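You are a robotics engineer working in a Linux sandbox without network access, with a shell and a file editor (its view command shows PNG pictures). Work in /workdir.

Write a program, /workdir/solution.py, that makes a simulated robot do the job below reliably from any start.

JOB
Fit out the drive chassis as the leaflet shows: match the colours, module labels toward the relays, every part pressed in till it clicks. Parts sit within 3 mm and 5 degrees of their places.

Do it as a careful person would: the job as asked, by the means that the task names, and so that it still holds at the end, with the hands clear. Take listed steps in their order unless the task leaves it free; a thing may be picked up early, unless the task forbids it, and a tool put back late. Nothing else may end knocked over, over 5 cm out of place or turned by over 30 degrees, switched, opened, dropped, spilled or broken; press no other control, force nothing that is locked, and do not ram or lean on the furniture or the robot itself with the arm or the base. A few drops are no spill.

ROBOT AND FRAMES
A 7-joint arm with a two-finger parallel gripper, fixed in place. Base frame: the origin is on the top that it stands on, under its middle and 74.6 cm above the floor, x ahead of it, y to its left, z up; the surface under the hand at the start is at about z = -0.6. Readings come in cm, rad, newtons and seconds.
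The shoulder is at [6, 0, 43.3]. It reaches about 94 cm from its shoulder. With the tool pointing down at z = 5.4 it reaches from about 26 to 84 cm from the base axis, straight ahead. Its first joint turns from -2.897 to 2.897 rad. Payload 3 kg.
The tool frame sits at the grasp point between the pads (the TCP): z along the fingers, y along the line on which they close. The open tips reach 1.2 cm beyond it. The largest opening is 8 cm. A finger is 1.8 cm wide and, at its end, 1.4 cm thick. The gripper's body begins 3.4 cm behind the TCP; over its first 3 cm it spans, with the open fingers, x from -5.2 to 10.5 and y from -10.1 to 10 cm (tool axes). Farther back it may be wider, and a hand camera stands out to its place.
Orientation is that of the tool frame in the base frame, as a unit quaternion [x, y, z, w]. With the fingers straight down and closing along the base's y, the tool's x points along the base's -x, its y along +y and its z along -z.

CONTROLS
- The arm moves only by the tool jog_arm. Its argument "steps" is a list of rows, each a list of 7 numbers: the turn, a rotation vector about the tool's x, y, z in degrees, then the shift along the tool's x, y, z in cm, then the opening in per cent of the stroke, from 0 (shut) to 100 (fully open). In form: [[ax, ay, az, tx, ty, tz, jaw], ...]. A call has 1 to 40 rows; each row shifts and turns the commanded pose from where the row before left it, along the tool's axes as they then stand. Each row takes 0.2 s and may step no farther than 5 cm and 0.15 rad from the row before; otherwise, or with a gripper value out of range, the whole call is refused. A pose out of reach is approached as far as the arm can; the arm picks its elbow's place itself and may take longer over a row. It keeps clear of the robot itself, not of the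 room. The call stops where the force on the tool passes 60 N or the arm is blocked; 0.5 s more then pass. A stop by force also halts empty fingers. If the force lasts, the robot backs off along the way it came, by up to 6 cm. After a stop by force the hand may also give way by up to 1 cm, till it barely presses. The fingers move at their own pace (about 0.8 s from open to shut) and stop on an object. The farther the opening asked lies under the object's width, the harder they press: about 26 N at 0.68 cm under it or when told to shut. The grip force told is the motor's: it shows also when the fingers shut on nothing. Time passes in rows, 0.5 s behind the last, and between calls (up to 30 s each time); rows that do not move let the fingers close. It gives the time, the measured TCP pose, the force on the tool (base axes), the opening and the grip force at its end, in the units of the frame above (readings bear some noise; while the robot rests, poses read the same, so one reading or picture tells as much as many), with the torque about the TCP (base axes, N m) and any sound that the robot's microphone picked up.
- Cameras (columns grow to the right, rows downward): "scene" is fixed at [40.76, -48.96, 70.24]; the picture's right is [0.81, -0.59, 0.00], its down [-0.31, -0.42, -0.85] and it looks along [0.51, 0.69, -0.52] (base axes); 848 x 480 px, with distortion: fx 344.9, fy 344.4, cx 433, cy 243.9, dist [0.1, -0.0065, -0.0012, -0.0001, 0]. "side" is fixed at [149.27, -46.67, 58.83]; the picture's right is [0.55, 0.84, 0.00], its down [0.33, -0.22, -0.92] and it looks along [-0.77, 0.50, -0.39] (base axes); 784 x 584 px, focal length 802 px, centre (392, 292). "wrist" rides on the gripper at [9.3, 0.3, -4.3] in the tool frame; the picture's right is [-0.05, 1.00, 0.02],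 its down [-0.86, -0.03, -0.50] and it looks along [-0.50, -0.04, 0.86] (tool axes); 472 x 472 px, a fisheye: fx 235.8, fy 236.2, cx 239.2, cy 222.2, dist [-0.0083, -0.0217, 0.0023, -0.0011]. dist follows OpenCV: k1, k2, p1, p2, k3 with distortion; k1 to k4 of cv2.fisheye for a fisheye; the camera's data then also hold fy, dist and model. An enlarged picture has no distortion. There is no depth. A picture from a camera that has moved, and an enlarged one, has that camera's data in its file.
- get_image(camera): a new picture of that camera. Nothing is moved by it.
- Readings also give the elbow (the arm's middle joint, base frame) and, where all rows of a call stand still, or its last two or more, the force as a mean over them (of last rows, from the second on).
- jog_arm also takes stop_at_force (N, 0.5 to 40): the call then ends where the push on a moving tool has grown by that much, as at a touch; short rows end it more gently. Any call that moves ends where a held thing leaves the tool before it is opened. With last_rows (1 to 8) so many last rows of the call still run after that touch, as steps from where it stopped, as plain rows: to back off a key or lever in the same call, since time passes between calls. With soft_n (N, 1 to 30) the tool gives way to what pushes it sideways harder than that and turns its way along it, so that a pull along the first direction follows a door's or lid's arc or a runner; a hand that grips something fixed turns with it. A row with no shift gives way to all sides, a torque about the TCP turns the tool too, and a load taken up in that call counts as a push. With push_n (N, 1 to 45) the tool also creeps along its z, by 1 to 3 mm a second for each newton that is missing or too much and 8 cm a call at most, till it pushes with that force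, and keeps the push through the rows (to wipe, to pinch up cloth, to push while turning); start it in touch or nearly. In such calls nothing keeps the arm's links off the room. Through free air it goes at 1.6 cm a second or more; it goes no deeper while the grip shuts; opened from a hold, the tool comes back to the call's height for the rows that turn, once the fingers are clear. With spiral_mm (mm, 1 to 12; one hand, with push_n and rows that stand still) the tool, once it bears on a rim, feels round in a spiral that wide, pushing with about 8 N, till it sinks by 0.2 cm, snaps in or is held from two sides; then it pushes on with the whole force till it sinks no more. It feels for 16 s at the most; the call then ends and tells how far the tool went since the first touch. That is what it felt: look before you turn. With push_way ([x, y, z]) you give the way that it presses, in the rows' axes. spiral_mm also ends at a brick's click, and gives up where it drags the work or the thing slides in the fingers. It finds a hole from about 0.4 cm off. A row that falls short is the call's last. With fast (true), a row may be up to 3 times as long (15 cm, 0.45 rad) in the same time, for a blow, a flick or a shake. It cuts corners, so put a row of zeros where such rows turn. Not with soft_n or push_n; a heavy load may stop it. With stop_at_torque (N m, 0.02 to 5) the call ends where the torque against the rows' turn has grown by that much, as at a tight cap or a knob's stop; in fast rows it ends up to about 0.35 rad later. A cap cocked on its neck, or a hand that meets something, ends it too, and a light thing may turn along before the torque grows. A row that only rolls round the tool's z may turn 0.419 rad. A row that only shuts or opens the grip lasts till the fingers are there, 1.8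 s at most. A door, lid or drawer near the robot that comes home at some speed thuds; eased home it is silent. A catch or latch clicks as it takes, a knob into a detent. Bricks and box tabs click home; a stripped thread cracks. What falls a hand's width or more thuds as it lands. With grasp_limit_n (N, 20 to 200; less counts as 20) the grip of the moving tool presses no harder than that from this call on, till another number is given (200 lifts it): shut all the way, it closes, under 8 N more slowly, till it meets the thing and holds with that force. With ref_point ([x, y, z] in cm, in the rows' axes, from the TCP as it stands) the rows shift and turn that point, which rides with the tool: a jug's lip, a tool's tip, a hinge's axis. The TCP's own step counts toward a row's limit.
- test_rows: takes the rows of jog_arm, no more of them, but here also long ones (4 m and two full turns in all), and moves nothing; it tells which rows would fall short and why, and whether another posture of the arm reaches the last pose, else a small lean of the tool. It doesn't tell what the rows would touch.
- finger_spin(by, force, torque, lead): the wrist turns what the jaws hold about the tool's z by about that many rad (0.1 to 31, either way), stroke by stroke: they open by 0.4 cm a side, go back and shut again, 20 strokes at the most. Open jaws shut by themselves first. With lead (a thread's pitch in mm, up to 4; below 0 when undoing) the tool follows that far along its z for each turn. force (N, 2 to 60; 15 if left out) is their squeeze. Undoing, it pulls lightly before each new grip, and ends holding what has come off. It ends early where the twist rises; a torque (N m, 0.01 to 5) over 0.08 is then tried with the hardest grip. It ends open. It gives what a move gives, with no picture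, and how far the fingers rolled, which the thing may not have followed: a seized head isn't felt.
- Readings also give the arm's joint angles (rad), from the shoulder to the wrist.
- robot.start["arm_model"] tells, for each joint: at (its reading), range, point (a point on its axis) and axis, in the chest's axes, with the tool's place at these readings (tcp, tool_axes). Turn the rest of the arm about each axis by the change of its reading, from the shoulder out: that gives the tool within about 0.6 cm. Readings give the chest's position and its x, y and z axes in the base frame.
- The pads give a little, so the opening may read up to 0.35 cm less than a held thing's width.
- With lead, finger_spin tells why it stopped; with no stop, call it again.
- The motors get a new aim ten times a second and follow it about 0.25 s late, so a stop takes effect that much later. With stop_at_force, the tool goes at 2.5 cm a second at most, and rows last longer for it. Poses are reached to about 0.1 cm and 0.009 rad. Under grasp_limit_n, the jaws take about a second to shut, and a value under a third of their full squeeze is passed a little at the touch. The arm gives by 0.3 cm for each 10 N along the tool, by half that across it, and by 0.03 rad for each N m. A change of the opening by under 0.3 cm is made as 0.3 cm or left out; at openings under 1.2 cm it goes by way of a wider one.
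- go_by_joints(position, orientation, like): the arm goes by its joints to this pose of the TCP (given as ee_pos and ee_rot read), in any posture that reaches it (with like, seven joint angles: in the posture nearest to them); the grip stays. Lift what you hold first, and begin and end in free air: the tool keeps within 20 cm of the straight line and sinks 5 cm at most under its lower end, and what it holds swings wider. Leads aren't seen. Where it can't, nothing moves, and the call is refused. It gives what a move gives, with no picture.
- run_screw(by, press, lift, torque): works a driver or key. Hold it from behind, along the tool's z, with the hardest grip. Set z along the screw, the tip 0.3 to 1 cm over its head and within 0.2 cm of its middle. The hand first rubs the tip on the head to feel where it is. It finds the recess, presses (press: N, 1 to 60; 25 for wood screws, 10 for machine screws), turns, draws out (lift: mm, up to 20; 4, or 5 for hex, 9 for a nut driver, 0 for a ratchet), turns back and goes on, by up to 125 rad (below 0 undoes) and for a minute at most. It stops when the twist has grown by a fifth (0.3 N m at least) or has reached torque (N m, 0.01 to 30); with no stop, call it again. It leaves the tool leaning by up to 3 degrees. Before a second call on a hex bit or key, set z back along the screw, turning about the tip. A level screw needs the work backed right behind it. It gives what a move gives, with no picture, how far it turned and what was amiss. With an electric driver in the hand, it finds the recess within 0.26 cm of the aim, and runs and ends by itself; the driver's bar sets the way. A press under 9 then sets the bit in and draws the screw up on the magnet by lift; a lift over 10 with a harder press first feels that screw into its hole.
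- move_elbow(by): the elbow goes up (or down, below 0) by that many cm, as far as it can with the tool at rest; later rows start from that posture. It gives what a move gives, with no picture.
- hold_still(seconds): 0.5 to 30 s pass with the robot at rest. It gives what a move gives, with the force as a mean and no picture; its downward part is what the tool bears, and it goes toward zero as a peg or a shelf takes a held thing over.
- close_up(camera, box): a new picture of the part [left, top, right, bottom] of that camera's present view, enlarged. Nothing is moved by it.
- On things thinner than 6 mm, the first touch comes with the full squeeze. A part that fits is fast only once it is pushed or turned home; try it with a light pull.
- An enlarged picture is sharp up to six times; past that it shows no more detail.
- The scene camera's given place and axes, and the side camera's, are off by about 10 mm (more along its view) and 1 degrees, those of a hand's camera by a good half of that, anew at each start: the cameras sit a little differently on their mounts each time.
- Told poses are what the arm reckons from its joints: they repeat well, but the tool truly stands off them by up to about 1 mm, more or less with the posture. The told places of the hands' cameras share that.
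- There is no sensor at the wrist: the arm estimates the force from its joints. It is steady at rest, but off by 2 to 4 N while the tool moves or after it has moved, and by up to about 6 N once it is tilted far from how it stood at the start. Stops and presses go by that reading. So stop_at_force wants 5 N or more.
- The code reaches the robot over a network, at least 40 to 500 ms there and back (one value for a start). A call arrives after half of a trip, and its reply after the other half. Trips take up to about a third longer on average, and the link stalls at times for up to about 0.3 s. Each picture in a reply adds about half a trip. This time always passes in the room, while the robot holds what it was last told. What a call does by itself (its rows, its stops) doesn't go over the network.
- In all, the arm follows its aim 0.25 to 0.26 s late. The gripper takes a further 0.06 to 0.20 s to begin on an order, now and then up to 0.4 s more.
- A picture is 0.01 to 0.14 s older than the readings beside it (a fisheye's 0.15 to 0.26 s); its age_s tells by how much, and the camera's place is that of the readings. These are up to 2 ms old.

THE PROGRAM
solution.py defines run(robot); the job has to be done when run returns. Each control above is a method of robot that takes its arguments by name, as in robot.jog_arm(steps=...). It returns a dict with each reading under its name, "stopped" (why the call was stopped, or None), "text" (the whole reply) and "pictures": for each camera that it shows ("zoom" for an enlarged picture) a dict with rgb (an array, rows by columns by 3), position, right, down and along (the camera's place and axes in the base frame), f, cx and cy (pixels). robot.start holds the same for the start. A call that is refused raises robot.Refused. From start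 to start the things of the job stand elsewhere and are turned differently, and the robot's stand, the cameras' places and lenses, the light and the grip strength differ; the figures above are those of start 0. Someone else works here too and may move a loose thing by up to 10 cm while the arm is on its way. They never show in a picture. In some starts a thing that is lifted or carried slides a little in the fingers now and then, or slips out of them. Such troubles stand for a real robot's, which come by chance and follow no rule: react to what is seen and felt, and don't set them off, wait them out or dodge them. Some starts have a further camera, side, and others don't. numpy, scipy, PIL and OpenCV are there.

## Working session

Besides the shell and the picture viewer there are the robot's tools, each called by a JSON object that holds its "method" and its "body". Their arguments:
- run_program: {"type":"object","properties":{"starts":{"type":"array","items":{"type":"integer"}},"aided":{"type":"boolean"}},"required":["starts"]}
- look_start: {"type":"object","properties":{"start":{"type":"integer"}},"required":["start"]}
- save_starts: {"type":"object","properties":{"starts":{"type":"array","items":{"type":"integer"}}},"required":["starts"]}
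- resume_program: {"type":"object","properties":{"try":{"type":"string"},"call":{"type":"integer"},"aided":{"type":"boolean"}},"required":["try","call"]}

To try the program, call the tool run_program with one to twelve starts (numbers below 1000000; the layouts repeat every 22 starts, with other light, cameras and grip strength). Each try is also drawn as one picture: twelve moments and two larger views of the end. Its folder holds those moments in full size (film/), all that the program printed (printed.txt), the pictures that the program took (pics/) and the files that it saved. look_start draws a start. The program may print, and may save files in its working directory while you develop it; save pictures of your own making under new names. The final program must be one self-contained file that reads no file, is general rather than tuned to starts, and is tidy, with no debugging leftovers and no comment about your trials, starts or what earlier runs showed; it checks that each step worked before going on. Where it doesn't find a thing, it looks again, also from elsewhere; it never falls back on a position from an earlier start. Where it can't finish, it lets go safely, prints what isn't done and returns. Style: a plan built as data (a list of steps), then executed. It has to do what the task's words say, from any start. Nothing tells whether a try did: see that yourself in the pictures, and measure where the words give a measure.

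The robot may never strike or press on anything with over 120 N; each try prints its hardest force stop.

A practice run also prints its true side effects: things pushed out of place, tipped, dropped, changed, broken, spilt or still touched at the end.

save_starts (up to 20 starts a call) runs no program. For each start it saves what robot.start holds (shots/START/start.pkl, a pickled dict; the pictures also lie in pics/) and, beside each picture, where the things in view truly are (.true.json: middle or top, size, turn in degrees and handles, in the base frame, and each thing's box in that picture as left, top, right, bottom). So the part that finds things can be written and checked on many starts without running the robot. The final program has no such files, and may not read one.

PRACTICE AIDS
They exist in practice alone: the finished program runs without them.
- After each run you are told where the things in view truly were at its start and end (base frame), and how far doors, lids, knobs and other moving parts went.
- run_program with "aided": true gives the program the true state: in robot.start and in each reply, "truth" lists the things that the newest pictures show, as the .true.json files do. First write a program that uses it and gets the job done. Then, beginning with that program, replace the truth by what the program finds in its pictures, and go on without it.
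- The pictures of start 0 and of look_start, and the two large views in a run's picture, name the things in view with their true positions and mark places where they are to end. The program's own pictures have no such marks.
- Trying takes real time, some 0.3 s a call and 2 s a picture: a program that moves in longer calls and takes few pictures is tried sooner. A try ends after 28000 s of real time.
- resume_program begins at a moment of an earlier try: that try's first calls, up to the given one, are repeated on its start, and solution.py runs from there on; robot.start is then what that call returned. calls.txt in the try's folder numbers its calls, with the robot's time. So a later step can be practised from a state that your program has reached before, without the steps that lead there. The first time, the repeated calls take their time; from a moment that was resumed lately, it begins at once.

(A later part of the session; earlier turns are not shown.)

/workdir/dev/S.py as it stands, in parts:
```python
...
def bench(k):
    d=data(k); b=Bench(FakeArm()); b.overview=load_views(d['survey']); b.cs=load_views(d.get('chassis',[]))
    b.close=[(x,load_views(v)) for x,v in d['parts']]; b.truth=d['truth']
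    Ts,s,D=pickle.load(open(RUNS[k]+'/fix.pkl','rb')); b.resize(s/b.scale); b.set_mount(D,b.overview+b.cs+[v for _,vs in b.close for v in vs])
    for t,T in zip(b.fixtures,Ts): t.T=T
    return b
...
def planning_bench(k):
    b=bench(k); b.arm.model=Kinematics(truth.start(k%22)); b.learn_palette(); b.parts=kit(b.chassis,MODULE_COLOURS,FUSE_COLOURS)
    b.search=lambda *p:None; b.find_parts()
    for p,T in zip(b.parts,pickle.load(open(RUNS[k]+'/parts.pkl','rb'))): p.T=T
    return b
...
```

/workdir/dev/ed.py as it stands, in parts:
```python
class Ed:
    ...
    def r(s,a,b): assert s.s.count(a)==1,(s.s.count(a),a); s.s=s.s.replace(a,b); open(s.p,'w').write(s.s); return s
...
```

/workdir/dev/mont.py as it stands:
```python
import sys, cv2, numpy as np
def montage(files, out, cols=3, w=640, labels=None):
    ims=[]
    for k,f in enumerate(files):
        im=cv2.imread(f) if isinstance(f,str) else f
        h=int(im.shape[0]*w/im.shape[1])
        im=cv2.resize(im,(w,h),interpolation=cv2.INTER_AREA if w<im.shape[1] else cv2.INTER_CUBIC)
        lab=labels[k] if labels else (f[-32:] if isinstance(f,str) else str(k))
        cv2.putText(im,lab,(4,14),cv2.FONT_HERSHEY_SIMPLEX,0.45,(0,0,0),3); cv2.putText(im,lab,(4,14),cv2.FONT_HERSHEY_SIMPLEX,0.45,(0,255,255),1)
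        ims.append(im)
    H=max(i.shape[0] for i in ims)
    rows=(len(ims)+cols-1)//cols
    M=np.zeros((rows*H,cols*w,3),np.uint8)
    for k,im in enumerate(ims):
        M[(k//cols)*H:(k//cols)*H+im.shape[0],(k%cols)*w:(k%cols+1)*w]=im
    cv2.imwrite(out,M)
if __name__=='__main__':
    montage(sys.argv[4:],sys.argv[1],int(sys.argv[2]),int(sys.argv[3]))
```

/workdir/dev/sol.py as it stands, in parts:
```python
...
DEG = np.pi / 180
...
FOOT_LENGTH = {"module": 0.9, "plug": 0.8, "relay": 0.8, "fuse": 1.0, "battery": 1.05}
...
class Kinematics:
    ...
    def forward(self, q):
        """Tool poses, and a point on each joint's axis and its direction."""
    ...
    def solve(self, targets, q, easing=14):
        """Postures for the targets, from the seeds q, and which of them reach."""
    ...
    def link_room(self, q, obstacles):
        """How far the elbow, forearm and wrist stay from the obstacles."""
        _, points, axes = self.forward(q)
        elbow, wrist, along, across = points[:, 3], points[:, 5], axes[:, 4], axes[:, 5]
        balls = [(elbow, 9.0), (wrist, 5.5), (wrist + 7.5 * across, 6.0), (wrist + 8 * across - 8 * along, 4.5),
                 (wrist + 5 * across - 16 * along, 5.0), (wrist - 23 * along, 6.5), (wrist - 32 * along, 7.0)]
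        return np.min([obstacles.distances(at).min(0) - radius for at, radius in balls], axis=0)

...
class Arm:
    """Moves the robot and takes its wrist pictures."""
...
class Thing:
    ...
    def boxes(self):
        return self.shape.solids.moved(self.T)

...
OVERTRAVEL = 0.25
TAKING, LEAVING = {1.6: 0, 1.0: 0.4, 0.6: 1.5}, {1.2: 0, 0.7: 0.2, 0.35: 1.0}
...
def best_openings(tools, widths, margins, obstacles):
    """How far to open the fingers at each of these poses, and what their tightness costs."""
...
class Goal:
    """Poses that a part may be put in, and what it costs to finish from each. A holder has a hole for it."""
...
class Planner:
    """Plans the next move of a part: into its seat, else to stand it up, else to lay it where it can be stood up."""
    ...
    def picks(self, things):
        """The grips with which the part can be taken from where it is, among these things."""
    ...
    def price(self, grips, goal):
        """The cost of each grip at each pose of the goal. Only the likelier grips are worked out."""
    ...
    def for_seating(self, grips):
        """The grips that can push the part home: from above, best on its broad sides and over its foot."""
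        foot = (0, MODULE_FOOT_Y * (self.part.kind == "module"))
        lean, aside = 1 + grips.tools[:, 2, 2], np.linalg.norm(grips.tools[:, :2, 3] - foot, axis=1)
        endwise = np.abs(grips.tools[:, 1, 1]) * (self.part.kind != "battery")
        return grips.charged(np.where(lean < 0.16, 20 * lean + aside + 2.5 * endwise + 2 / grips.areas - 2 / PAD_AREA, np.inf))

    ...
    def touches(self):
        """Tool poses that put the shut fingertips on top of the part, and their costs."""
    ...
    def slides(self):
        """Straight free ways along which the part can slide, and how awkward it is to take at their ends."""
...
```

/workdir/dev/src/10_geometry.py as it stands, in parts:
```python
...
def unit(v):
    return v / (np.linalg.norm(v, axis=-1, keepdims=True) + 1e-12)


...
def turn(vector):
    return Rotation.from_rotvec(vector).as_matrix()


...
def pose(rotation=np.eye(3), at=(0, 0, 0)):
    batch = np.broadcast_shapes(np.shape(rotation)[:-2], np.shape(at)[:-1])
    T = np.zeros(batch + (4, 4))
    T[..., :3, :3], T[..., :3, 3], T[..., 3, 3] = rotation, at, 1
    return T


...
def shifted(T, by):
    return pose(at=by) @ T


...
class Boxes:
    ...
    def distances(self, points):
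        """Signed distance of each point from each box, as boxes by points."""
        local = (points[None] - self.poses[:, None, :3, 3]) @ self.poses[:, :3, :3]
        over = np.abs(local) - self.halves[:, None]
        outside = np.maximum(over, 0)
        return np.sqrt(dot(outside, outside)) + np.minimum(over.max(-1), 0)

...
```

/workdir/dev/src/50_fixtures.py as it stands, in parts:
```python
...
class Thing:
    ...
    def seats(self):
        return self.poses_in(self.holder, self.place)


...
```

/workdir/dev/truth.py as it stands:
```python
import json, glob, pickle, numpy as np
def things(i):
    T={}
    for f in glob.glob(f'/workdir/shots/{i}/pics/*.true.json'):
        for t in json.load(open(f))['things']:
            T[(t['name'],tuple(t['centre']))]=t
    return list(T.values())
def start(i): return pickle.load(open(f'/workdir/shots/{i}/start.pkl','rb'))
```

```bash
cd /workdir/dev && cat src/70_scene.py
```

```text
# ---------------------------------------------------------------- what is known of the bench

SURVEY = [(bearing, 46, 0, 25) for bearing in (-10, 22, 54, 86)] + [(bearing, 58, 180, 34) for bearing in (74, 44, 14, -16)]
WIDER_SURVEY = [(bearing, 44, 90, 10) for bearing in (-45, -10, 25, 60, 95, 120)]
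REACHES = (0.8, 0.55, 0.4, 0.25, 0.15, 0.1, 0.07)


def slab(top):
    return Boxes(pose(at=(0, 0, top - 20)), (300, 300, 20))


class Bench:
    """Finds the fixtures and chooses places to look from."""

    def __init__(self, arm):
        self.arm = arm
        self.scale = 0.965
        self.fixtures = [Thing(kind, kind, seated=True) for kind in ("leaflet", "chassis", *TRAY_SLOTS)]
        self.leaflet, self.chassis, *self.trays = self.fixtures
        self.parts = []
        self.overview = []
        self.palette = None
        self.maps = {}
        self.from_edge = None
        self.resize(1.0)

    @property
    def table(self):
        return self.leaflet.T[2, 3]

    def resize(self, factor):
        self.scale *= factor
        self.leaflet.shape, self.chassis.shape = leaflet_shape(), chassis_shape(self.scale)
        for tray in self.trays:
            tray.shape = tray_shape(self.scale, tray.kind)

    def things(self, *left_out):
        return sum((thing.boxes() for thing in self.fixtures + self.parts
                    if thing.T is not None and thing not in left_out), ROBOT_STAND)

    def obstacles(self, *left_out):
        return self.things(*left_out) + slab(self.table)

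    def planned(self):
        """The room that the modules take up once they and their plugs are in."""
        block = Shape(self.scale, 1.0)
        block.solid(2 * MODULE_X[-1] + 2.6, span(MODULE_Y, 6.4), (0, 8.0))
        block.solid(2 * MODULE_X[-1] + 1.6, span(MODULE_Y + PLUG_ON_MODULE[1], 3.2), (0, 9.9))
        return block.solids.moved(self.chassis.T)

    def sweep(self, stations):
        """Pictures of the whole bench from high above it."""
        arm, views = self.arm, []
        foot = arm.model.shoulder * (1, 1, 0)
        known = all(thing.T is not None for thing in self.fixtures)
        obstacles = self.things() + slab(self.table + 10) if known else ROBOT_STAND + slab(29)
        for bearing, radius, yaw, pitch in stations:
            way = heading(bearing * DEG)
            eye = foot + radius * way + 52 * Z
            if arm.travel(arm.with_camera_at(eye, arm.facing_down(eye, yaw, pitch)), obstacles):
                arm.settle()
                views += [arm.wide_view(), arm.close_view(foot + 40 * way, 20), arm.close_view(foot + 70 * way, 25)]
        return views

    def set_mount(self, error, views):
        self.arm.mount_error = error
        for view in views:
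            view.camera = view.told @ error

    def search_fixtures(self, views, features):
        """The fixtures' rough poses."""
        def fits(thing, guesses, screens):
            return [fit_pose(thing.shape, T, views, screens, (1.0, 0.7, 0.5), LEVEL) for T in guesses]

        def merit(choice):
            overlaps = sum(gap(A, B)[0] < 15 for (A, _), (B, _) in itertools.combinations(choice, 2))
            return sum(agreement for _, agreement in choice) - overlaps

        leaflet = max(fits(self.leaflet, locate_leaflet(features), ROBOT_STAND), key=lambda fit: fit[1])[0]
        tall = ROBOT_STAND + self.leaflet.shape.solids.moved(leaflet)
        options = [fits(thing, locate(thing.shape, views, tall), tall) for thing in self.fixtures[1:]]
        return [leaflet] + [T for T, _ in max(itertools.product(*options), key=merit)]

    def place_fixtures(self, views):
        """Calibrates the camera on the views and finds the fixtures in them. Tells whether all are there."""
        error, features = triangulate(views)
        self.set_mount(error, views)
        found = self.search_fixtures(views, features)
        for thing, T in zip(self.fixtures, found):
            thing.T = shifted(T, (found[2][2, 3] - T[2, 3]) * Z)
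        for reach in (0.5, 0.4, 0.3, 0.25, 0.2, 0.15, 0.1, 0.08):
            factor, change = adjust(self.fixtures, views, reach)
            self.resize(factor)
            self.set_mount(self.arm.mount_error @ change, views)
        return all(self.agreement(thing, views) > 0.7 for thing in self.fixtures)

    def agreement(self, thing, views):
        return fit_pose(thing.shape, thing.T, views, self.things(thing), (0.5,), LEVEL)[1]

    def find_fixtures(self):
        self.arm.jog(shifted(self.arm.aim, Z * max(0, 42 - self.arm.tool[2, 3])), 4)
        for stations in (SURVEY, WIDER_SURVEY):
            self.overview += self.sweep(stations)
            if self.place_fixtures(self.overview) and self.place_fixtures(self.overview + self.chassis_views()):
                return
        raise Setback("the chassis, a tray or the leaflet wasn't found")

    def relocate(self, holder, T):
        """Gives a thing a new pose, and moves along what is seated in it. Gives the change."""
        change, carried = T @ inverse(holder.T), [holder]
        for thing in carried:
            thing.T = change @ thing.T
            carried += [part for part in self.parts if part.seated and part.holder is thing]
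        return change

    def refit(self, holder, views, held=None):
        """Fits a level thing anew, near where it was. Gives the change of its pose."""
        screens = self.things(holder, held).near(holder.T[:3, 3], 30)
        fits = [fit_pose(holder.shape, holder.T, views, screens, REACHES[first:], LEVEL) for first in (4, 2, 0)]
        T, agreement = max(fits, key=lambda fit: fit[1])
        if agreement < 0.5:
            raise Setback(f"the {holder.name} isn't where it was")
        return self.relocate(holder, T)

    def resurvey(self, stations):
        """Looks over the whole bench again. Follows fixtures that were moved, and forgets parts that are gone."""
        views = self.sweep(stations)
        if any(self.agreement(thing, views) < 0.7 for thing in self.fixtures) and stations is SURVEY:
            before = [thing.T for thing in self.fixtures]
            found = self.search_fixtures(views, triangulate(views)[1])
            for thing, T, was in zip(self.fixtures, found, before):
                self.relocate(thing, shifted(T, (was[2, 3] - T[2, 3]) * Z))
        for part in self.parts:
            if part.T is not None and not part.seated and colour_share(part, part.T, views, self.things(part), self.palette) < 0.2:
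                part.T = None
        self.map_colours(views)

    def viewpoints(self, point, distance, leans):
        """Tool poses from which the camera sees the point, and the directions from the point to it."""
        arm = self.arm
        sights = np.array([Z] + [unit(Z + slope * heading(angle * DEG)) for slope in (0.35, 0.7) for angle in range(0, 360, 30)])
        rivals = [part for part in self.parts if part.T is not None and np.linalg.norm(part.T[:3, 3] - point) < 1.5]
        sights = sights[(self.things(*rivals).first_hit(point, sights) > distance) | (sights[:, 2] == 1)]
        axes = np.array([arm.facing_down(point, yaw, *lean) for yaw in range(0, 360, 45) for lean in leans])
        sight, axis = (index.ravel() for index in np.indices((len(sights), len(axes))))
        looking = -(sights[sight, None] @ axes[axis])[:, 0]
        clear = (looking @ arm.mount[:3, 2] > np.cos(33 * DEG)) & (looking[:, 0] > -0.55)
        return arm.with_camera_at(point + distance * sights[sight[clear]], axes[axis[clear]]), sights[sight[clear]]

    def visit(self, tools, costs):
        """Takes the arm to the cheapest of these poses above the work that it can reach. Gives its index, or None."""
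        arm, obstacles = self.arm, self.things() + slab(self.table + 8)
        roomy = np.flatnonzero(room_for(hand_boxes(arm.width) + arm.load, tools, obstacles).min(1) > 1.5)
        order = roomy[np.argsort(costs[roomy])]
        for chosen in np.split(order, range(40, len(order), 40)) if len(order) else ():
            postures, strain = arm.model.postures(tools[chosen], obstacles, arm.joints)
            for i in np.argsort(costs[chosen] + strain)[:min(3, np.isfinite(strain).sum())]:
                if arm.travel(tools[chosen[i]], obstacles, postures[i]):
                    arm.settle()
                    return chosen[i]
        return None

    def chassis_views(self):
        """Looks at the chassis with the hand turned and leant in many ways, which fixes the camera's mount."""
        middle = apply(self.chassis.T, 5 * Z)
        tools, _ = self.viewpoints(middle, 21, [(0, 0), (-30, 0), (40, 0), (0, 35), (0, -35)])
        costs, views = np.zeros(len(tools)), []
        for _ in range(8):
            if (visited := self.visit(tools, costs)) is None:
                break
            costs += 4 * np.exp(dot(tools[:, :3, :3], tools[visited, :3, :3]).sum(1) - 3)
            views.append(self.arm.close_view(apply(self.chassis.T, 2 * Z), 11))
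        return views

    def look_round(self, point, radius):
        """Yields close pictures of a place: from above, then from well separated directions."""
        arm = self.arm
        tools, sights = self.viewpoints(point, 20, [(0, 0), (-25, 0), (25, 0), (45, 0)])
        costs = 0.3 * (3 - dot(tools[:, :3, :3], arm.tool[:3, :3]).sum(1)) + 3 * (1 + tools[:, 2, 2])
        for steepness in itertools.chain([-20], itertools.repeat(3)):
            if (visited := self.visit(tools, costs + steepness * sights[:, 2])) is None:
                return
            costs += 8 * np.exp(8 * (sights @ sights[visited] - 1))
            yield arm.close_view(point, radius)

    def colours_at(self, points, screens):
        """What the overview shows at these points, wherever it sees them."""
        found = []
        for view in self.overview:
            pixels = view.project(points)
            seen = view.shows(pixels) & ((screens + view.hand).first_hit(view.eye, points - view.eye) > 0.995)
            found.append(sample(view.rgb, pixels[seen]))
        return np.concatenate(found)

    def learn_palette(self):
        grid = np.array(list(itertools.product(np.arange(-20, 21), np.arange(-14, 15), [0])))
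        paper = self.colours_at(apply(self.leaflet.T @ LEAFLET_FACE, grid + 15 * Y), self.things())
        paper = paper[(paper.min(1) > np.median(paper.min(1))) & (paper.max(1) < 250)]
        mat = self.colours_at(apply(self.chassis.T, 1.5 * grid), self.things())
        tray = self.colours_at(apply(self.trays[0].T, 0.4 * grid + TRAY_TOP * Z), self.things())
        self.palette = Palette(*(np.median(colours, 0) for colours in (paper, mat, tray)))

    def map_colours(self, views):
        """Lays the views on the map at the heights that parts reach to, leaving out the leaflet."""
        screens = ROBOT_STAND + self.trays[0].boxes() + self.trays[1].boxes()
        self.maps = {height: [] for height in (1.3, 2.4, 3.6, 4.8, 6.4)}
        for view, (height, layers) in itertools.product(views, self.maps.items()):
            laid, weight = from_above(view, view.rgb, self.table + height, screens, self.leaflet.boxes().grown(0.3))
            seen = weight > 0.3
            layers.append((seen, laid[seen], weight[seen] ** 2 * (1 if view.fisheye is None else 0.3)))

    def colour_map(self, colour, height):
        """How much of the colour each cell of the map shows, and whether it was seen."""
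        total, weights = np.zeros((2,) + MAP_CELLS.shape[:2])
        for seen, rgb, weight in self.maps[height]:
            total[seen] += weight * self.palette.likeness(colour, rgb)
            weights[seen] += weight
        return total / (weights + 0.05), weights / (weights + 0.05)

    def spots(self, part, count, lost_at=None):
        """Places that have a patch of the part's colour and size and no other part, the best first."""
        size, heights = (1.7, (2.4, 6.4)) if part.kind == "module" else (0.6, (1.3, 2.4, 3.6, 4.8))
        found = []
        for height in heights:
            share, seen = self.colour_map(part.colour, height)
            middle, around, counted = (cv2.GaussianBlur(layer ** 2, (0, 0), times * size / CELL)
                                       for layer, times in ((share, 1), (share, 3), (seen, 3)))
            response = middle - 1.5 * around / (counted + 0.01)
            for cell in peaks(response, 30, 1.5):
                foot = np.array([*MAP_CELLS[cell], self.table])
                under = [thing for thing in self.fixtures if thing.boxes().distances(foot[None] + Z).min() < 0]
                middle = 0.6 * height if part.kind == "module" else 3.0 if under or height > 3 else 1.1
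                likely = 1 if lost_at is None else 1 + 4 * np.exp(-np.linalg.norm((foot - lost_at)[:2]) / 12)
                found.append((response[cell] * likely * (0.2 if self.chassis in under else 1), foot + middle * Z))
        taken, chosen = self.things(part, *self.fixtures).grown(0.3), []
        for response, point in sorted(found, key=lambda spot: -spot[0]):
            if (response > 0.002 and np.isinf(taken.first_hit(point + 60 * Z, -Z[None])[0])
                    and all(np.linalg.norm(point - other) > 1 + 2 * size for other in chosen)):
                chosen.append(point)
        return chosen[:count]

    def fit_part(self, part, T, views, reaches=None, stiffness=FREE):
        """Fits the part from this pose. Gives its pose and a score from 0 to 1 by edges, colour and support."""
        screens = self.things(part).near(T[:3, 3], 30)
        reaches = reaches or REACHES[0 if part.kind == "module" else 2:]
        sharpest = max(view.resolution(T[:3, 3]) for view in views)
        T, agreement = fit_pose(part.shape, T, views, screens, np.maximum(reaches, 1.5 / sharpest), stiffness)
        sunk = -room_for(part.shape.solids[:1], T, self.obstacles(*self.parts)).min()
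        colour = colour_share(part, T, views, screens, self.palette)
        return T, agreement * min(1, colour / 0.5) * np.clip(1.25 - sunk, 0, 1)

    def track(self, part, expected, views, stiffness=FREE):
        """Fits the part near where it is expected, from more guesses the worse it fits. Gives its pose and score."""
        def merit(fit):
            return fit[1] - np.dot(gap(fit[0], expected), (0.06, 0.002))

        best = max((self.fit_part(part, expected, views, REACHES[first:], stiffness) for first in (4, 2, 1)), key=merit)
        sight, across = unit(expected[:3, 3] - views[-1].eye), self.arm.tool[:3, 1]
        ways = np.array([np.r_[0.4 * across * (stiffness is FREE), 0 * Z], np.r_[0 * Z, sight], np.r_[0 * Z, np.cross(sight, across)]])
        steps = np.unique(np.array(list(itertools.product((-1, 0, 1), repeat=3))) @ ways, axis=0)
        for size, enough in ((0.25, 0.86), (0.7, 0.75), (0.3, 0.75)):
            if best[1] < enough:
                best = max([best] + [self.fit_part(part, nudged(best[0], size * step), views, REACHES[3:], stiffness)
                                     for step in steps], key=merit)
        return best

    def recognise(self, part, point, views):
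        """Searches the views for the part near the point, however it lies. Gives its pose and score."""
        best = pose(at=point), 0.0
        for resting in (True, False, True):
            if best[1] < 0.85:
                guesses = rough_poses(part.shape, orientations(part.kind, resting), best[0][:3, 3] if resting else point,
                                      views, partial(self.palette.likeness, part.colour), 5)
                best = max([best] + [self.fit_part(part, T, views) for T in guesses], key=lambda fit: fit[1])
        return best

    def inspect(self, part, point):
        """Looks closely for the part near the point, and notes its pose. Tells whether it is there."""
        sights = self.look_round(point, np.linalg.norm(part.shape.high) + 2)
        views, T, score = list(itertools.islice(sights, 2)), None, 0
        if views and part.T is not None:
            T, score = self.fit_part(part, part.T, views)
        if views and score < 0.85:
            T, score = max((T, score), self.recognise(part, point, views), key=lambda fit: fit[1])
        if 0.3 < score < 0.85:
            views += itertools.islice(sights, 1)
            T, score = max(self.track(part, T, views), self.recognise(part, T[:3, 3], views), key=lambda fit: fit[1])
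        part.T = T if score > 0.7 else None
        return part.T is not None

    def search(self, part, count, lost_at=None):
        return any(self.inspect(part, point) for point in self.spots(part, count, lost_at))

    def find(self, part):
        """Finds the part where it was, else on new maps of the bench."""
        lost_at = None if part.T is None else part.T[:3, 3]
        if lost_at is not None and self.inspect(part, lost_at):
            return
        for stations, count in ((SURVEY, 5), (WIDER_SURVEY, 8)):
            self.resurvey(stations)
            if self.search(part, count, lost_at):
                return
        raise Setback("it wasn't found")

    def find_parts(self):
        self.learn_palette()
        self.map_colours(self.overview)
        mat = cv2.erode((self.colour_map("mat", 1.3)[0] > 0.6).astype(np.uint8), np.ones((5, 5)))
        outline = max(cv2.findContours(mat, cv2.RETR_EXTERNAL, cv2.CHAIN_APPROX_SIMPLE)[0], key=cv2.contourArea)
        mat = cv2.fillConvexPoly(np.zeros_like(mat), cv2.convexHull(outline), 1)
        self.from_edge = CELL * cv2.distanceTransform(mat, cv2.DIST_L2, 5)
        shapes = {part.kind: part_shape(self.scale, part.kind) for part in self.parts}
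        for part in self.parts:
            part.shape = shapes[part.kind]
        for part in sorted(self.parts, key=lambda part: (part.colour not in TINTS, -part.shape.high.prod())):
            self.search(part, 4)
```

```bash
cd /workdir/dev && cat h.py S.py t10.py ed.py D.py rp.py build.py
```

```text
import pickle, time, traceback, os
np.set_printoptions(precision=2,suppress=True,linewidth=250)
class H:
    n=0; pic=0; bench=None; log=None; t0=time.time(); events=[]; truth={}
def L(*a):
    if H.log: print(f'[{H.n}]',*a,file=H.log,flush=True)
def P(T): return 'None' if T is None else f'{T[:3,3]} up{T[2,:3]}'
class Spy:
    def __init__(s,r): s.r=r; s.start=r.start; s.Refused=r.Refused; s.f=open('replies.pkl','wb'); s.keep('start',r.start)
    def keep(s,n,rep):
        t=rep.get('truth') or []
        for x in (t.get('things',[]) if isinstance(t,dict) else t):
            key=(x['name'],tuple(x['centre']),x['yaw'],x['tilt'])
            if key not in H.truth: H.truth[key]=1; L('   truth',*key)
        rep=dict(rep); rep['pictures']={k:dict(p,rgb=cv2.imencode('.png',p['rgb'],[cv2.IMWRITE_PNG_COMPRESSION,1])[1].ravel()) for k,p in (rep.get('pictures') or {}).items()}
        pickle.dump((n,rep),s.f); s.f.flush()
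    def __getattr__(s,n):
        def f(**k):
            H.n+=1
            try: rep=getattr(s.r,n)(**k)
            except s.Refused as e: L('   REFUSED',n,str(e)[:200]); pickle.dump((n,{'refused':str(e)}),s.f); raise
            s.keep(n,rep)
            if 'ee_pos' in rep:
                H.F=max(getattr(H,'F',0),rep['force'][2])
                o={a:b for a,b in k.items() if a in ('stop_at_force','push_n','spiral_mm')}
                txt=' '.join(l.split(';')[0].replace('the force on the tool changed by as much as was asked','touch') for l in rep['text'].split('\n') if l.split(':')[0] not in rep or l[:5] in ('heard','stopp'))
                L('   .',n[:3],len(k.get('steps',())),*o.values(),np.array(rep['ee_pos']),'F',np.round(rep['force']),'w',rep['grip_width'],round(rep['finger_force']),txt[:260])
            return rep
        return f
def wrap(cls,name,before=None,after=None):
    f=getattr(cls,name)
    def g(self,*a,**k):
        c=before(self,*a,**k) if before else None
        r=f(self,*a,**k)
        if after: after(self,r,c,*a,**k)
        return r
    setattr(cls,name,g)
def saym(p,m):
    if m is None: return 'NONE'
    t=p.T@m.grip.tools; u=m.T@m.grip.tools; ax=abs(m.grip.tools[:3,1]); sg=lambda t:'%+d'%(np.degrees(np.arccos(min(1,-t[2,2])))*np.sign(t[2,0]))
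    return f"{'xyz'[ax.argmax()]}{sg(t)}/{sg(u)} o{m.grip.openings-m.grip.widths:.1f} w{m.grip.widths:.2f}>{'seat' if m.holder is p.holder else 'slot' if m.holder else 'stand' if m.T[2,2]>.9 else 'lie'}:{m.cost:.0f} tcp{m.grip.tools[:3,3]} to{m.T[:3,3]}"
def D(A,B,R=np.eye(3)): return f'd{(A[:3,3]-B[:3,3])@R} r{np.round(turn_vector(A[:3,:3]@B[:3,:3].T)@R/DEG,1)}'
def note(self,*a): L('SETBACK',*a); H.events.append(f'{H.n}:{str(a[0])[:28]}')
Setback.__init__=lambda self,*a:(note(self,*a),Exception.__init__(self,*a))[1]
wrap(Bench,'__init__',after=lambda s,*a:setattr(H,'bench',s))
wrap(Bench,'find_fixtures',after=lambda s,*a:L('FIXTURES',round(s.scale,3),round(s.table,2),[P(t.T)[:20] for t in s.fixtures],round(time.time()-H.t0)))
wrap(Bench,'fit_part',after=lambda s,r,*a,**k:setattr(H,'score',max(r[1],getattr(H,'score',0))))
def z(*a,**k): H.score=0
wrap(Bench,'inspect',z,lambda s,r,c,p,x:L('INSPECT',p.name,x,round(H.score,2),P(p.T)))
wrap(Planner,'choose',after=lambda s,r,*a,**k:L('PLAN',s.part.name,saym(s.part,r),round(time.time()-H.t0)))
wrap(Handler,'sight',lambda s,*a:(z(),s.part.T)[1],lambda s,r,c,*a:L('  sight',round(H.score,2),D(s.part.T,c)))
wrap(Handler,'measure',lambda s,*a:(z(),s.arm.tool@inverse(s.grip.tools))[1],lambda s,r,c,*a:L('  measure',round(H.score,2),D(s.part.T,c,s.arm.tool[:3,:3]),P(s.part.T)))
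wrap(Planner,'drag',after=lambda s,r,c,w:L('DRAG',s.part.name,round(w,1),r and (P(r[0]),r[1])))
wrap(Handler,'check_seated',lambda s:z(),lambda s,*a:L('  CHECK',s.part.name,s.part.seated,round(H.score,2)))
wrap(Handler,'push',lambda s,*a:setattr(H,'F',0),lambda s,r,c,g,*a:L('  push',r,s.arm.clicked,'peak',H.F,'left %.2f'%(s.arm.tool[2,3]-g[2,3])))
_fp=fit_pose
def fit_pose(*a,**k):
    r=_fp(*a,**k); H.agree=max(r[1],getattr(H,'agree',0)); H.last=(a,r); return r
wrap(Bench,'refit',lambda s,h,*a:(setattr(H,'agree',0),h.T)[1],lambda s,r,c,h,*a:L('  refit',h.name,round(H.agree,2),D(h.T,c)))
wrap(Handler,'let_go',after=lambda s,*a:L('  let go at',P(s.part.T),'in holder',(inverse(s.part.holder.T)@s.part.T)[:3,3]/s.bench.scale-s.part.place,'click',s.arm.clicked))
wrap(Arm,'develop',after=lambda s,r,*a:setattr(r,'n',H.n))
def snap(label,thing,T,views):
    b=H.bench; things=b.fixtures+b.parts
    pickle.dump(dict(n=H.n,label=label,i=things.index(thing),T=T,Ts=[t.T for t in things],seated=[t.seated for t in things],scale=b.scale,tool=b.arm.tool,joints=b.arm.joints,width=b.arm.width,mount=b.arm.mount_error,
        views=[dict(v.__dict__,rgb=None,hand=(v.hand.poses,v.hand.halves)) for v in views],palette=vars(b.palette),edge=None if H.edge else b.from_edge),H.snaps); H.snaps.flush(); H.edge=True
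H.edge=False; H.snapped=-1
def snap_fit(s,part,T,views,*a,**k):
    if H.snapped!=H.n:
        names=[f.name for f in traceback.extract_stack()]
        H.snapped=H.n; snap(([n for n in ('sight','measure','inspect','check_seated') if n in names]+['other'])[0],part,T,views)
wrap(Bench,'fit_part',snap_fit)
wrap(Bench,'refit',lambda s,h,views,*a:snap('refit',h,h.T,views))
wrap(Planner,'__init__',lambda s,b,p,*a:snap('plan',p,p.T,[]))
_run=run
def run(robot):
    H.log=open('log.txt','w'); H.snaps=open('snaps.pkl','wb')
    import contextlib
    try:
        with contextlib.redirect_stdout(H.log): _run(Spy(robot))
    except Exception: L(traceback.format_exc()); print(traceback.format_exc()[-300:])
    print(H.n,round(time.time()-H.t0),''.join('+' if p.seated else '-' for p in H.bench.parts),'; '.join(H.events)[:400])
import build
open('/workdir/dev/sol.py','w').write(build.source())
from sol import *
import sol, pickle, time, glob, sys
from mont import montage
np.set_printoptions(precision=3,suppress=True,linewidth=200)
def draw(view,items,screens=Boxes(),up=1,col=(255,0,255)):
    im=cv2.resize(view.rgb[...,::-1].copy(),None,fx=up,fy=up,interpolation=cv2.INTER_CUBIC)
    for shape,T in items:
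        m=match_edges(shape,T,view,screens,0.05)
        for u in (view.project(apply(T,m.points))+.5)*up-.5: cv2.circle(im,(int(u[0]*16),int(u[1]*16)),14,col,-1,cv2.LINE_AA,4)
    return im

def load_views(recs):
    vs=[]
    for d in recs:
        v=View.__new__(View); v.__dict__.update(d)
        if v.rgb.ndim<3: v.rgb=cv2.imdecode(v.rgb,1)
        h=hand_boxes(d['width']).moved(d['tool']); v.hand=Boxes(h.poses[:7],h.halves[:7]).grown(0.1); vs.append(v)
    return vs

RUNS={int(r.split('start')[1]):r for r in sorted(glob.glob('/workdir/runs/*')) if glob.glob(r+'/data.pkl')}
def data(k): return pickle.load(open(RUNS[k]+'/data.pkl','rb'))
def true_table(d): return np.median([t['foot_top_z'][0] for t in d['truth'] if 'chassis' in t['name']])
def true_scale(d): return np.mean([t['size'][0]/24 for t in d['truth'] if t['name']=='drive chassis'])
class FakeArm: mount_error=np.eye(4)
def bench(k):
    d=data(k); b=Bench(FakeArm()); b.overview=load_views(d['survey']); b.cs=load_views(d.get('chassis',[]))
    b.close=[(x,load_views(v)) for x,v in d['parts']]; b.truth=d['truth']
    Ts,s,D=pickle.load(open(RUNS[k]+'/fix.pkl','rb')); b.resize(s/b.scale); b.set_mount(D,b.overview+b.cs+[v for _,vs in b.close for v in vs])
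    for t,T in zip(b.fixtures,Ts): t.T=T
    return b
def kind_colour(n):
    k=[k for k in ('relay','module','plug','fuse','battery') if k in n][0]
    return k,{'relay':'grey','battery':'purple'}.get(k,n.split()[0])
def make_parts(b):
    sh={k:part_shape(b.scale,k) for k in ('module','plug','relay','fuse','battery')}; C=('white','orange','yellow','teal')
    L=[('module',c) for c in C]+[('plug',c) for c in C]+[('relay','grey')]*3+[('fuse','red'),('fuse','blue'),('battery','purple')]
    b.parts=[Thing(f'{c} {k}',k,c,sh[k]) for k,c in L]
def sym_gap(kind,A,B):
    if kind=='battery': return np.linalg.norm(A[:3,3]-B[:3,3]),np.degrees(np.arccos(min(1,A[:3,2]@B[:3,2])))
    return min([gap(A,B)]+([gap(A@pose(turn(Z*np.pi)),B)] if kind!='module' else []),key=lambda g:g[1])
import truth
def planning_bench(k):
    b=bench(k); b.arm.model=Kinematics(truth.start(k%22)); b.learn_palette(); b.parts=kit(b.chassis,MODULE_COLOURS,FUSE_COLOURS)
    b.search=lambda *p:None; b.find_parts()
    for p,T in zip(b.parts,pickle.load(open(RUNS[k]+'/parts.pkl','rb'))): p.T=T
    return b
def say(p,m):
    if m is None: return 'NONE'
    t=p.T@m.grip.tools; u=m.T@m.grip.tools; ax=abs(m.grip.tools[:3,1]); sg=lambda t:'%+d'%(np.degrees(np.arccos(-t[2,2]))*np.sign(t[2,0]))
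    return f"{'xyz'[ax.argmax()]}{sg(t)}/{sg(u)}{'' if m.grip.openings-m.grip.widths>1.2 else '!' if m.grip.openings-m.grip.widths>.7 else '!!'}>{'seat' if m.holder is p.holder else 'slot' if m.holder else 'stand' if m.T[2,2]>.9 else 'lie'}:{m.cost:.0f}"
from S import *
from multiprocessing import Pool
def step(b,p,seating):
    pl=Planner(b,p); g=pl.picks(pl.things); a=g.costs.min(initial=np.inf)
    d=pl.drag(a) if a>AWKWARD else None
    m=None if d else pl.choose(g,seating)
    if m: p.T=m.T; p.seated=m.holder is p.holder; return say(p,m)+' '
    d=d or pl.drag(np.inf)
    if d: p.T=shifted(p.T,d[1]); return 'DRAG%.0f '%np.linalg.norm(d[1])
    return 'NONE '
def one(k):
    if not glob.glob(RUNS[k]+'/parts.pkl'): return
    b=planning_bench(k); t=time.time(); out=f'{k} '
    for p in b.parts[1:]:
        for it in range(4):
            if Planner(b,p).in_the_way(): out+=f'({p.name} {step(b,p,False)})'
    for p in b.parts:
        out+=f'|{p.kind[0].upper()} '
        for it in range(5):
            out+=step(b,p,True)
            if p.seated or out.endswith('NONE '): break
        p.T=p.seats()[0]; p.seated=True
    import re
    print(re.sub(r'y-(29|30)/\+60>stand','U',re.sub(r'[xy][+-][0-8]/[+-][0-8]>','',out)).replace('seat:','S'),round(time.time()-t),flush=True)
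if __name__=='__main__': Pool(2).map(one,[int(a) for a in sys.argv[1:]] or list(RUNS),1)
class Ed:
    def __init__(s,p): import glob; s.p=glob.glob('/workdir/dev/src/'+p+'*')[0] if p[0].isdigit() else p; s.s=open(s.p).read()
    def r(s,a,b): assert s.s.count(a)==1,(s.s.count(a),a); s.s=s.s.replace(a,b); open(s.p,'w').write(s.s); return s
    def cut(s,a,b,new):
        i=s.s.index(a); j=s.s.index(b,i) if b else len(s.s); s.s=s.s[:i]+new+s.s[j:]; open(s.p,'w').write(s.s); return s
from S import *
from rp import *
class Run:
    def __init__(s,name):
        s.name=name; s.R=replies(name); s.snaps=loadall(f'/workdir/runs/{name}/snaps.pkl'); s.start=unpack(s.R[0][1]); s.shapes={}
    def at(s,n,label=None): return [x for x in s.snaps if x['n']<=n and (label is None or x['label']==label)][-1]
    def view(s,d):
        v=View.__new__(View); v.__dict__.update(d); v.hand=Boxes(*d['hand']); v.rgb=list(unpack(s.R[d['n']][1])['pictures'].values())[0]['rgb']; return v
    def bench(s,x):
        b=Bench(Arm(s)); b.resize(x['scale']/b.scale); b.parts=kit(b.chassis,MODULE_COLOURS,FUSE_COLOURS); a=b.arm
        a.tool=a.aim=x['tool']; a.joints=x['joints']; a.width=x['width']; a.mount_error=x['mount']
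        for p in b.parts: p.shape=s.shapes.setdefault(p.kind,part_shape(b.scale,p.kind))
        for t,T,k in zip(b.fixtures+b.parts,x['Ts'],x['seated']): t.T=T; t.seated=k
        b.palette=Palette.__new__(Palette); vars(b.palette).update(x['palette']); b.from_edge=s.snaps[0]['edge']
        return b,(b.fixtures+b.parts)[x['i']],[s.view(d) for d in x['views']]
    def truth(s,n,thing,T):
        t=s.R[n][1].get('truth') or []; t=[x for x in (t.get('things',[]) if isinstance(t,dict) else t) if thing.kind in x['name']]
        return min(t,key=lambda x:np.linalg.norm(x['centre']-T[:3,3]),default=None)
def show(ims,cols=4,w=380,labels=None): montage(ims,'/workdir/pics/m1.png',cols,w,labels)
import pickle
def replies(run):
    f=open(f'/workdir/runs/{run}/replies.pkl','rb'); out=[]
    while True:
        try: out.append(pickle.load(f))
        except Exception: return out
def loadall(p):
    f=open(p,'rb'); out=[]
    while True:
        try: out.append(pickle.load(f))
        except Exception: return out
import cv2
def unpack(r): return dict(r,pictures={k:dict(p,rgb=cv2.imdecode(p['rgb'],1)) for k,p in r['pictures'].items()})
class Replay:
    class Refused(Exception): pass
    def __init__(s,run): s.R=replies(run); s.start=unpack(s.R[0][1]); s.i=0
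    def __getattr__(s,n):
        def f(**k):
            s.i+=1; m,r=s.R[s.i]; assert m==n,(s.i,m,n)
            if 'refused' in r: raise s.Refused(r['refused'])
            return unpack(r)
        return f
import glob,sys
def source(): return ''.join(open(f).read() for f in sorted(glob.glob('/workdir/dev/src/*.py'))).rstrip()+'\n'
if __name__=='__main__':
    s=source(); open('/workdir/dev/sol.py','w').write(s)
    for extra in sys.argv[1:]: s+='\n\n'+open('/workdir/dev/'+extra).read()
    open('/workdir/solution.py','w').write(s)
```

```bash
cd /workdir/dev && export OMP_NUM_THREADS=1 OPENBLAS_NUM_THREADS=1 && sed -n 1,45p src/60_parts.py && grep -n "class Thing" -A40 src/50_fixtures.py | head -60; cat > t11.py <<'E'
from S import *
b=planning_bench(119)
for p in b.parts[:-1]: p.T=p.seats()[0]; p.seated=True
p=b.parts[-1]; pl=Planner(b,p)
g=pl.for_seating(pl.grips); print(len(pl.grips.costs),len(g.costs),g.costs.min())
seat=shifted(p.seats(),-OVERTRAVEL*Z)
print(len(seat))
pr=pl.price(g,Goal(seat,np.zeros(len(seat)),b.table,p.holder)); print(pr.min())
tools=seat[0]@g.tools
o,c=best_openings(tools,g.widths,LEAVING,pl.things+pl.table)
tot=c+g.costs
for i in tot.argsort()[:12]: print(g.tools[i,:3,3],g.tools[i,:3,1],g.tools[i,:3,2],g.areas[i],g.costs[i],c[i],o[i])
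E
python3 t11.py
```

```text
# ---------------------------------------------------------------- finding the parts

TINTS = {
    "yellow": [(56, 0.35), (54, 0.55), (48, 0.75)],
    "orange": [(29, 0.37), (30, 0.55), (24, 0.75)],
    "red": [(357, 0.45), (2, 0.65), (5, 0.85)],
    "teal": [(187, 0.46), (186, 0.6), (185, 0.78)],
    "blue": [(225, 0.66), (225, 0.8)],
    "purple": [(250, 0.58)],
    "neutral": [(0, 0.0), (207, 0.11), (212, 0.24)],
}


def chroma(hue, saturation):
    return saturation * np.exp(1j * DEG * hue)


class Palette:
    """Tells the parts' colours from each other and from the mat and the trays, by hue and saturation."""

    def __init__(self, white, mat, tray):
        self.white = 255 * white / white.mean()
        self.tints = {name: [chroma(*tint) for tint in tints] for name, tints in TINTS.items()}
        self.tints.update(mat=[self.split(mat)[0]], tray=[self.split(tray)[0]])

    def split(self, rgb):
        hsv = cv2.cvtColor((rgb / self.white).astype(np.float32).reshape(-1, 1, 3), cv2.COLOR_RGB2HSV).reshape(rgb.shape)
        return chroma(hsv[..., 0], hsv[..., 1]), hsv[..., 2]

    def likeness(self, colour, rgb):
        """From 0 to 1, how much the pixels look like the colour."""
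        if not rgb.size:
            return np.zeros(rgb.shape[:-1])
        tint, value = self.split(rgb)
        away = {name: np.min([np.abs(tint - t) for t in tints], 0) for name, tints in self.tints.items()}
        own = away.pop(colour if colour in away else "neutral")
        darkest = {"white": 0.4, "grey": 0.2, "blue": 0.22}.get(colour, 0.15)
        return np.clip(0.5 + 10 * (np.min(list(away.values()), 0) - own), 0, 1) * np.clip(2 * value / darkest - 1.5, 0, 1)


def colour_share(part, T, views, screens, palette):
    """The share of the part's visible body that has its colour in the views."""
    body = part.shape.skin[part.shape.paint == "body"]
    points, normals = apply(T, body[:, :3]), body[:, 3:] @ T[:3, :3].T
    screens, total, weights = screens + part.shape.solids.grown(-0.06).moved(T), 0, 1
9:class Thing:
10-    """A fixture, or a part with the thing that takes it and its place in that, at full size."""
11-    name: str
12-    kind: str
13-    colour: str = ""
14-    holder: "Thing" = None
15-    place: tuple = ()
16-    shape: Shape = None
17-    T: np.ndarray = None
18-    seated: bool = False
19-
20-    def boxes(self):
21-        return self.shape.solids.moved(self.T)
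22-
23-    def poses_in(self, holder, place):
24-        """The part upright at this place of the holder, each way round that looks the same."""
25-        step = {"module": 360, "battery": 30}.get(self.kind, 180)
26-        return holder.T @ pose(with_up(Z, range(0, 360, step)), self.shape.scale * np.array(place))
27-
28-    def seats(self):
29-        return self.poses_in(self.holder, self.place)
30-
31-
32-def triangulate(views):
33-    """The correction of the camera's mount that makes the rays to matched features meet, and where they meet."""
34-    sift, features, pairs = cv2.SIFT_create(500), [], []
35-    for view in views:
36-        points, descriptors = sift.detectAndCompute(cv2.cvtColor(view.rgb, cv2.COLOR_RGB2GRAY), None)
37-        if len(points) > 5:
38-            features.append((view.told, view.rays(cv2.KeyPoint_convert(points) - 0.25) @ view.camera[:3, :3], descriptors))
39-    for (A, a, first), (B, b, second) in itertools.combinations(features, 2):
40-        if 5 < gap(A, B)[0] < 45:
41-            pairs += [((A, B), (a[m.queryIdx], b[m.trainIdx]))
42-                      for m, rival in cv2.BFMatcher().knnMatch(first, second, k=2) if m.distance < 0.7 * rival.distance]
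43-    if len(pairs) < 30:
44-        raise Setback("the pictures have too little in common")
45-    cameras, rays = map(np.array, zip(*pairs))
46-
47-    def meeting(step, chosen):
48-        C = cameras[chosen] @ nudged(np.eye(4), step)
49-        a, b = dot(C[..., :3, :3], rays[chosen][:, :, None]).transpose(1, 0, 2)
9360 1296 2.3456790123656805
12
inf
[0.   0.   1.48] [-0.707 -0.707  0.   ] [ 0.  0. -1.] 0.84 3.428259493705622 0.6536100936813234 2.3260016513210315
[ 0.034 -0.02   1.478] [-0.5   -0.866  0.   ] [-0.113  0.065 -0.991] 0.8 3.828996314371371 0.3272867621549172 2.8260016513210315
[ 0.034 -0.02   1.478] [0.5   0.866 0.   ] [-0.113  0.065 -0.991] 0.8 3.828996314371371 0.3272867621549172 2.8260016513210315
[ 0.028 -0.028  1.478] [0.707 0.707 0.   ] [-0.092  0.092 -0.991] 0.8 3.828996314371371 0.5814485656641556 2.3260016513210315
[ 0.028 -0.028  1.478] [-0.707 -0.707  0.   ] [-0.092  0.092 -0.991] 0.8 3.828996314371371 0.5814485656641556 2.3260016513210315
[ 0.067 -0.039  1.47 ] [0.5   0.866 0.   ] [-0.224  0.129 -0.966] 0.8 4.377864871930368 0.16063908622773393 2.8260016513210315
[ 0.067 -0.039  1.47 ] [-0.5   -0.866  0.   ] [-0.224  0.129 -0.966] 0.8 4.377864871930368 0.16063908622773393 2.8260016513210315
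[0.   0.   1.48] [-1.  0.  0.] [ 0.  0. -1.] 0.84 3.428259493705622 1.3192228883713648 1.9760016513210314
[0.   0.   1.48] [0.5   0.866 0.   ] [ 0.  0. -1.] 0.84 3.428259493705622 1.3692465233754998 2.8260016513210315
[0.   0.   1.48] [-0.5   -0.866  0.   ] [ 0.  0. -1.] 0.84 3.428259493705622 1.3692465233754998 2.8260016513210315
[ 0.055 -0.055  1.47 ] [0.707 0.707 0.   ] [-0.183  0.183 -0.966] 0.8 4.377864871930368 0.6336420949766436 2.3260016513210315
[ 0.055 -0.055  1.47 ] [-0.707 -0.707  0.   ] [-0.183  0.183 -0.966] 0.8 4.377864871930368 0.6336420949766436 2.3260016513210315
```

```bash
cd /workdir/dev && export OMP_NUM_THREADS=1 OPENBLAS_NUM_THREADS=1 && python3 - <<'E'
from ed import Ed
Ed('80').r("""        seat = [Goal(shifted(seat, -OVERTRAVEL * Z), np.zeros(len(seat)), self.bench.table, part.holder)]
""","""        rim = seat[0, 2, 3] + part.shape.low[2] + FOOT_LENGTH[part.kind] * self.bench.scale
        seat = [Goal(shifted(seat, -OVERTRAVEL * Z), np.zeros(len(seat)), rim, part.holder)]
""").r("(spin @ tools[middle], width, areas[middle])","(spin @ tools[middle], width, 2 * areas[middle])")
E
cat > t11.py <<'E'
from S import *
for k,i in ((110,10),(131,4)):
    b=planning_bench(k); p=b.parts[i]
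    for q in b.parts[:i]: q.T=q.seats()[0]; q.seated=True
    pl=Planner(b,p); print(k,p.name,p.T,b.table,'r',np.linalg.norm((p.T[:3,3]-b.arm.model.shoulder)[:2]))
    for t in b.fixtures: print(t.name,t.T[:3,3],np.degrees(np.arctan2(t.T[1,0],t.T[0,0])),t.boxes().distances(p.T[None,:3,3]).min())
    g=pl.picks(pl.things); print('picks',len(g.costs),g.costs.min(initial=np.inf))
    tools,costs=pl.touches(); print('touches',len(costs),np.isfinite(costs).sum())
    for j in costs.argsort()[:5]: print(tools[j,:3,3],tools[j,:3,2],costs[j])
    w,a=pl.slides(); print('slides',len(a))
    for j in a.argsort()[:5]: print(w[j],a[j])
print(b.arm.model.low,b.arm.model.high)
E
python3 t11.py; ls /workdir/shots | head -30; ls /workdir/shots/0/pics
```

```text
110 relay K3 [[ 0.002  0.966 -0.26  87.623]
 [ 0.03   0.26   0.965 13.787]
 [ 1.    -0.01  -0.029  0.403]
 [ 0.     0.     0.     1.   ]] -0.6217988465520392 r 82.78699961811253
leaflet [55.388 36.052 -0.622] -9.227490795662483 22.024724830642416
chassis [50.736 13.776 -0.622] 103.35913951282794 27.37527819273084
module tray [22.889 23.038 -0.622] -20.978007906574756 54.1129286426009
plug tray [75.343 13.445 -0.622] -9.22819930655116 2.3886173972694955
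picks 0 inf
touches 573 0
[87.623 13.787  2.62 ] [ 0.  0. -1.] inf
[87.623 13.787  2.62 ] [ 0.  0. -1.] inf
[87.623 13.787  2.62 ] [ 0.  0. -1.] inf
[87.623 13.787  2.62 ] [ 0.  0. -1.] inf
[87.623 13.787  2.62 ] [ 0.  0. -1.] inf
slides 152
[ 1.302 -7.386  0.   ] 6.009556077209838
[ 1.563 -8.863  0.   ] 6.146482844620577
[ 2.052 -5.638  0.   ] 6.15910765145932
[ 2.25  -3.897  0.   ] 6.178051883742211
[ 2.298 -1.928  0.   ] 6.182258552983978
131 white plug [[ 0.006  0.357 -0.934 61.709]
 [-0.006  0.934  0.357 61.901]
 [ 1.     0.004  0.008  0.463]
 [ 0.     0.     0.     1.   ]] -0.2642256120051314 r 83.28517279503605
leaflet [35.251 24.86  -0.264] 90.07759199917204 30.84132530904932
chassis [57.16  27.057 -0.264] -0.25021459061907053 26.694901709286555
module tray [52.544 -1.733 -0.264] 101.90694753140026 52.0671130848169
plug tray [52.521 50.387 -0.264] 90.08298327038996 2.2179916965650968
picks 0 inf
touches 482 0
[61.709 61.901  2.405] [ 0.  0. -1.] inf
[61.709 61.901  2.405] [ 0.  0. -1.] inf
[61.709 61.901  2.405] [ 0.  0. -1.] inf
[61.709 61.901  2.405] [ 0.  0. -1.] inf
[61.709 61.901  2.405] [ 0.  0. -1.] inf
slides 154
[-8.043  6.749  0.   ] 6.14292212862539
[-6.894  5.785  0.   ] 6.2319628737773005
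[-10.392   6.      0.   ] 6.234084026223085
[-9.193  7.713  0.   ] 6.3213343730454365
[-0.521  2.954  0.   ] 6.546096755338495
[-2.862 -1.728 -2.862  0.105 -2.862 -0.576 -3.648] [2.862 1.728 2.862 3.037 2.862 3.124 2.077]
0
1
10
11
12
13
14
15
16
17
18
19
2
20
21
22
23
3
4
5
6
7
8
9
000_scene.json
000_scene.png
000_scene.true.json
000_side.json
000_side.png
000_side.true.json
000_wrist.json
000_wrist.png
000_wrist.true.json
```

```bash
cd /workdir/dev && export OMP_NUM_THREADS=1 OPENBLAS_NUM_THREADS=1 && cat > t11.py <<'E'
from S import *
for k,i in ((110,10),(131,4)):
    b=planning_bench(k); p=b.parts[i]; m=b.arm.model
    print([ (t['name'],t['centre']) for t in b.truth if np.linalg.norm(t['centre']-p.T[:3,3])<3])
    for q in b.parts[:i]: q.T=q.seats()[0]; q.seated=True
    pl=Planner(b,p)
    tools,costs=pl.touches()
    seeds=m.seeds(tools); q,reached=m.solve(np.repeat(tools,6,0),seeds.reshape(-1,7))
    print(reached.sum(), m.link_room(q[reached],pl.things+pl.table)[:20], q[reached][:3])
    pt=p.T[:3,3]+0.4*Z
    for yaw in (0,180,90,-90):
      out=''
      for tilt in range(0,70,5):
        away=unit((pt-m.shoulder)*(1,1,0)); R=turn(np.cross(away,Z)*tilt*DEG)@b.arm.__class__.__dict__.get('x',Arm.facing_down)(b.arm,pt,yaw)
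        T=pose(R,pt)[None]; q,r=m.solve(np.repeat(T,6,0),m.seeds(T)[0]); e=np.linalg.norm(m.forward(q)[0][:,:3,3]-pt,axis=1).min()
        q2=q
        for _ in range(5): q2,r2=m.solve(np.repeat(T,6,0),q2,0)
        out+=f' {tilt}:{r.sum()}/{r2.sum()}({e:.1f})'
      print(yaw,out)
E
python3 t11.py
```

```text
[('plug-in relay', [87.6, 13.8, 0.4])]
47 [11.455 11.491 11.483 11.515 11.434 11.453 12.344 12.384 12.388 12.361 12.304 12.345 12.839 12.856 12.856 12.867 12.824 12.841 11.454 11.476] [[ 0.182  1.533 -0.022  0.694 -0.077  0.573  0.242]
 [ 0.2    1.533 -0.061  0.695 -0.018  0.572  0.223]
 [ 0.197  1.533 -0.053  0.695 -0.031  0.572  0.227]]
0  0:0/0(23.4) 5:0/0(17.8) 10:0/0(13.1) 15:0/0(8.6) 20:0/0(4.2) 25:6/6(0.0) 30:6/6(0.0) 35:6/6(0.0) 40:6/6(0.0) 45:5/5(0.0) 50:0/0(3.5) 55:0/0(8.2) 60:0/0(2.6) 65:0/0(8.5)
180  0:0/0(19.6) 5:0/0(17.2) 10:0/0(13.1) 15:0/0(8.7) 20:0/0(4.2) 25:3/3(0.0) 30:3/3(0.0) 35:4/4(0.0) 40:4/4(0.0) 45:3/3(0.0) 50:0/0(3.5) 55:0/0(7.9) 60:0/0(2.7) 65:0/0(7.1)
90  0:0/0(23.4) 5:0/0(17.9) 10:0/0(13.1) 15:0/0(8.7) 20:0/0(4.2) 25:6/6(0.0) 30:6/6(0.0) 35:6/6(0.0) 40:6/6(0.0) 45:5/5(0.0) 50:0/0(3.6) 55:0/0(8.2) 60:0/0(2.7) 65:0/0(8.6)
-90  0:0/0(19.6) 5:0/0(17.2) 10:0/0(13.1) 15:0/0(8.7) 20:0/0(4.2) 25:3/3(0.0) 30:3/3(0.0) 35:4/4(0.0) 40:4/4(0.0) 45:2/2(0.0) 50:0/0(3.5) 55:0/0(8.0) 60:0/0(4.6) 65:0/0(7.1)
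[('white terminal plug', [61.8, 61.9, 0.5])]
3 [1.051 0.922 1.094] [[ 0.987  1.57  -0.228  0.673 -0.652  0.614  1.518]
 [ 1.017  1.574 -0.298  0.683 -0.559  0.597  1.494]
 [ 0.975  1.569 -0.198  0.669 -0.69   0.621  1.528]]
0  0:0/0(25.1) 5:0/0(19.3) 10:0/0(14.5) 15:0/0(10.1) 20:0/0(5.7) 25:0/0(1.4) 30:6/6(0.0) 35:6/6(0.0) 40:6/6(0.0) 45:0/0(1.6) 50:0/0(5.8) 55:0/0(5.4) 60:0/0(9.6) 65:0/0(17.2)
180  0:0/0(20.4) 5:0/0(18.2) 10:0/0(14.5) 15:0/0(10.1) 20:0/0(5.7) 25:0/0(1.3) 30:3/3(0.0) 35:3/3(0.0) 40:3/3(0.0) 45:0/0(1.6) 50:0/0(5.8) 55:0/0(5.4) 60:0/0(9.6) 65:0/0(16.8)
90  0:0/0(25.1) 5:0/0(19.2) 10:0/0(14.5) 15:0/0(10.1) 20:0/0(5.7) 25:0/0(1.3) 30:6/6(0.0) 35:6/6(0.0) 40:6/6(0.0) 45:0/0(1.7) 50:0/0(5.9) 55:0/0(5.5) 60:0/0(9.6) 65:0/0(17.1)
-90  0:0/0(20.4) 5:0/0(18.2) 10:0/0(14.5) 15:0/0(10.1) 20:0/0(5.7) 25:0/0(1.4) 30:3/3(0.0) 35:3/3(0.0) 40:3/3(0.0) 45:0/0(1.6) 50:0/0(5.8) 55:0/0(5.4) 60:0/0(9.6) 65:0/0(16.8)
```

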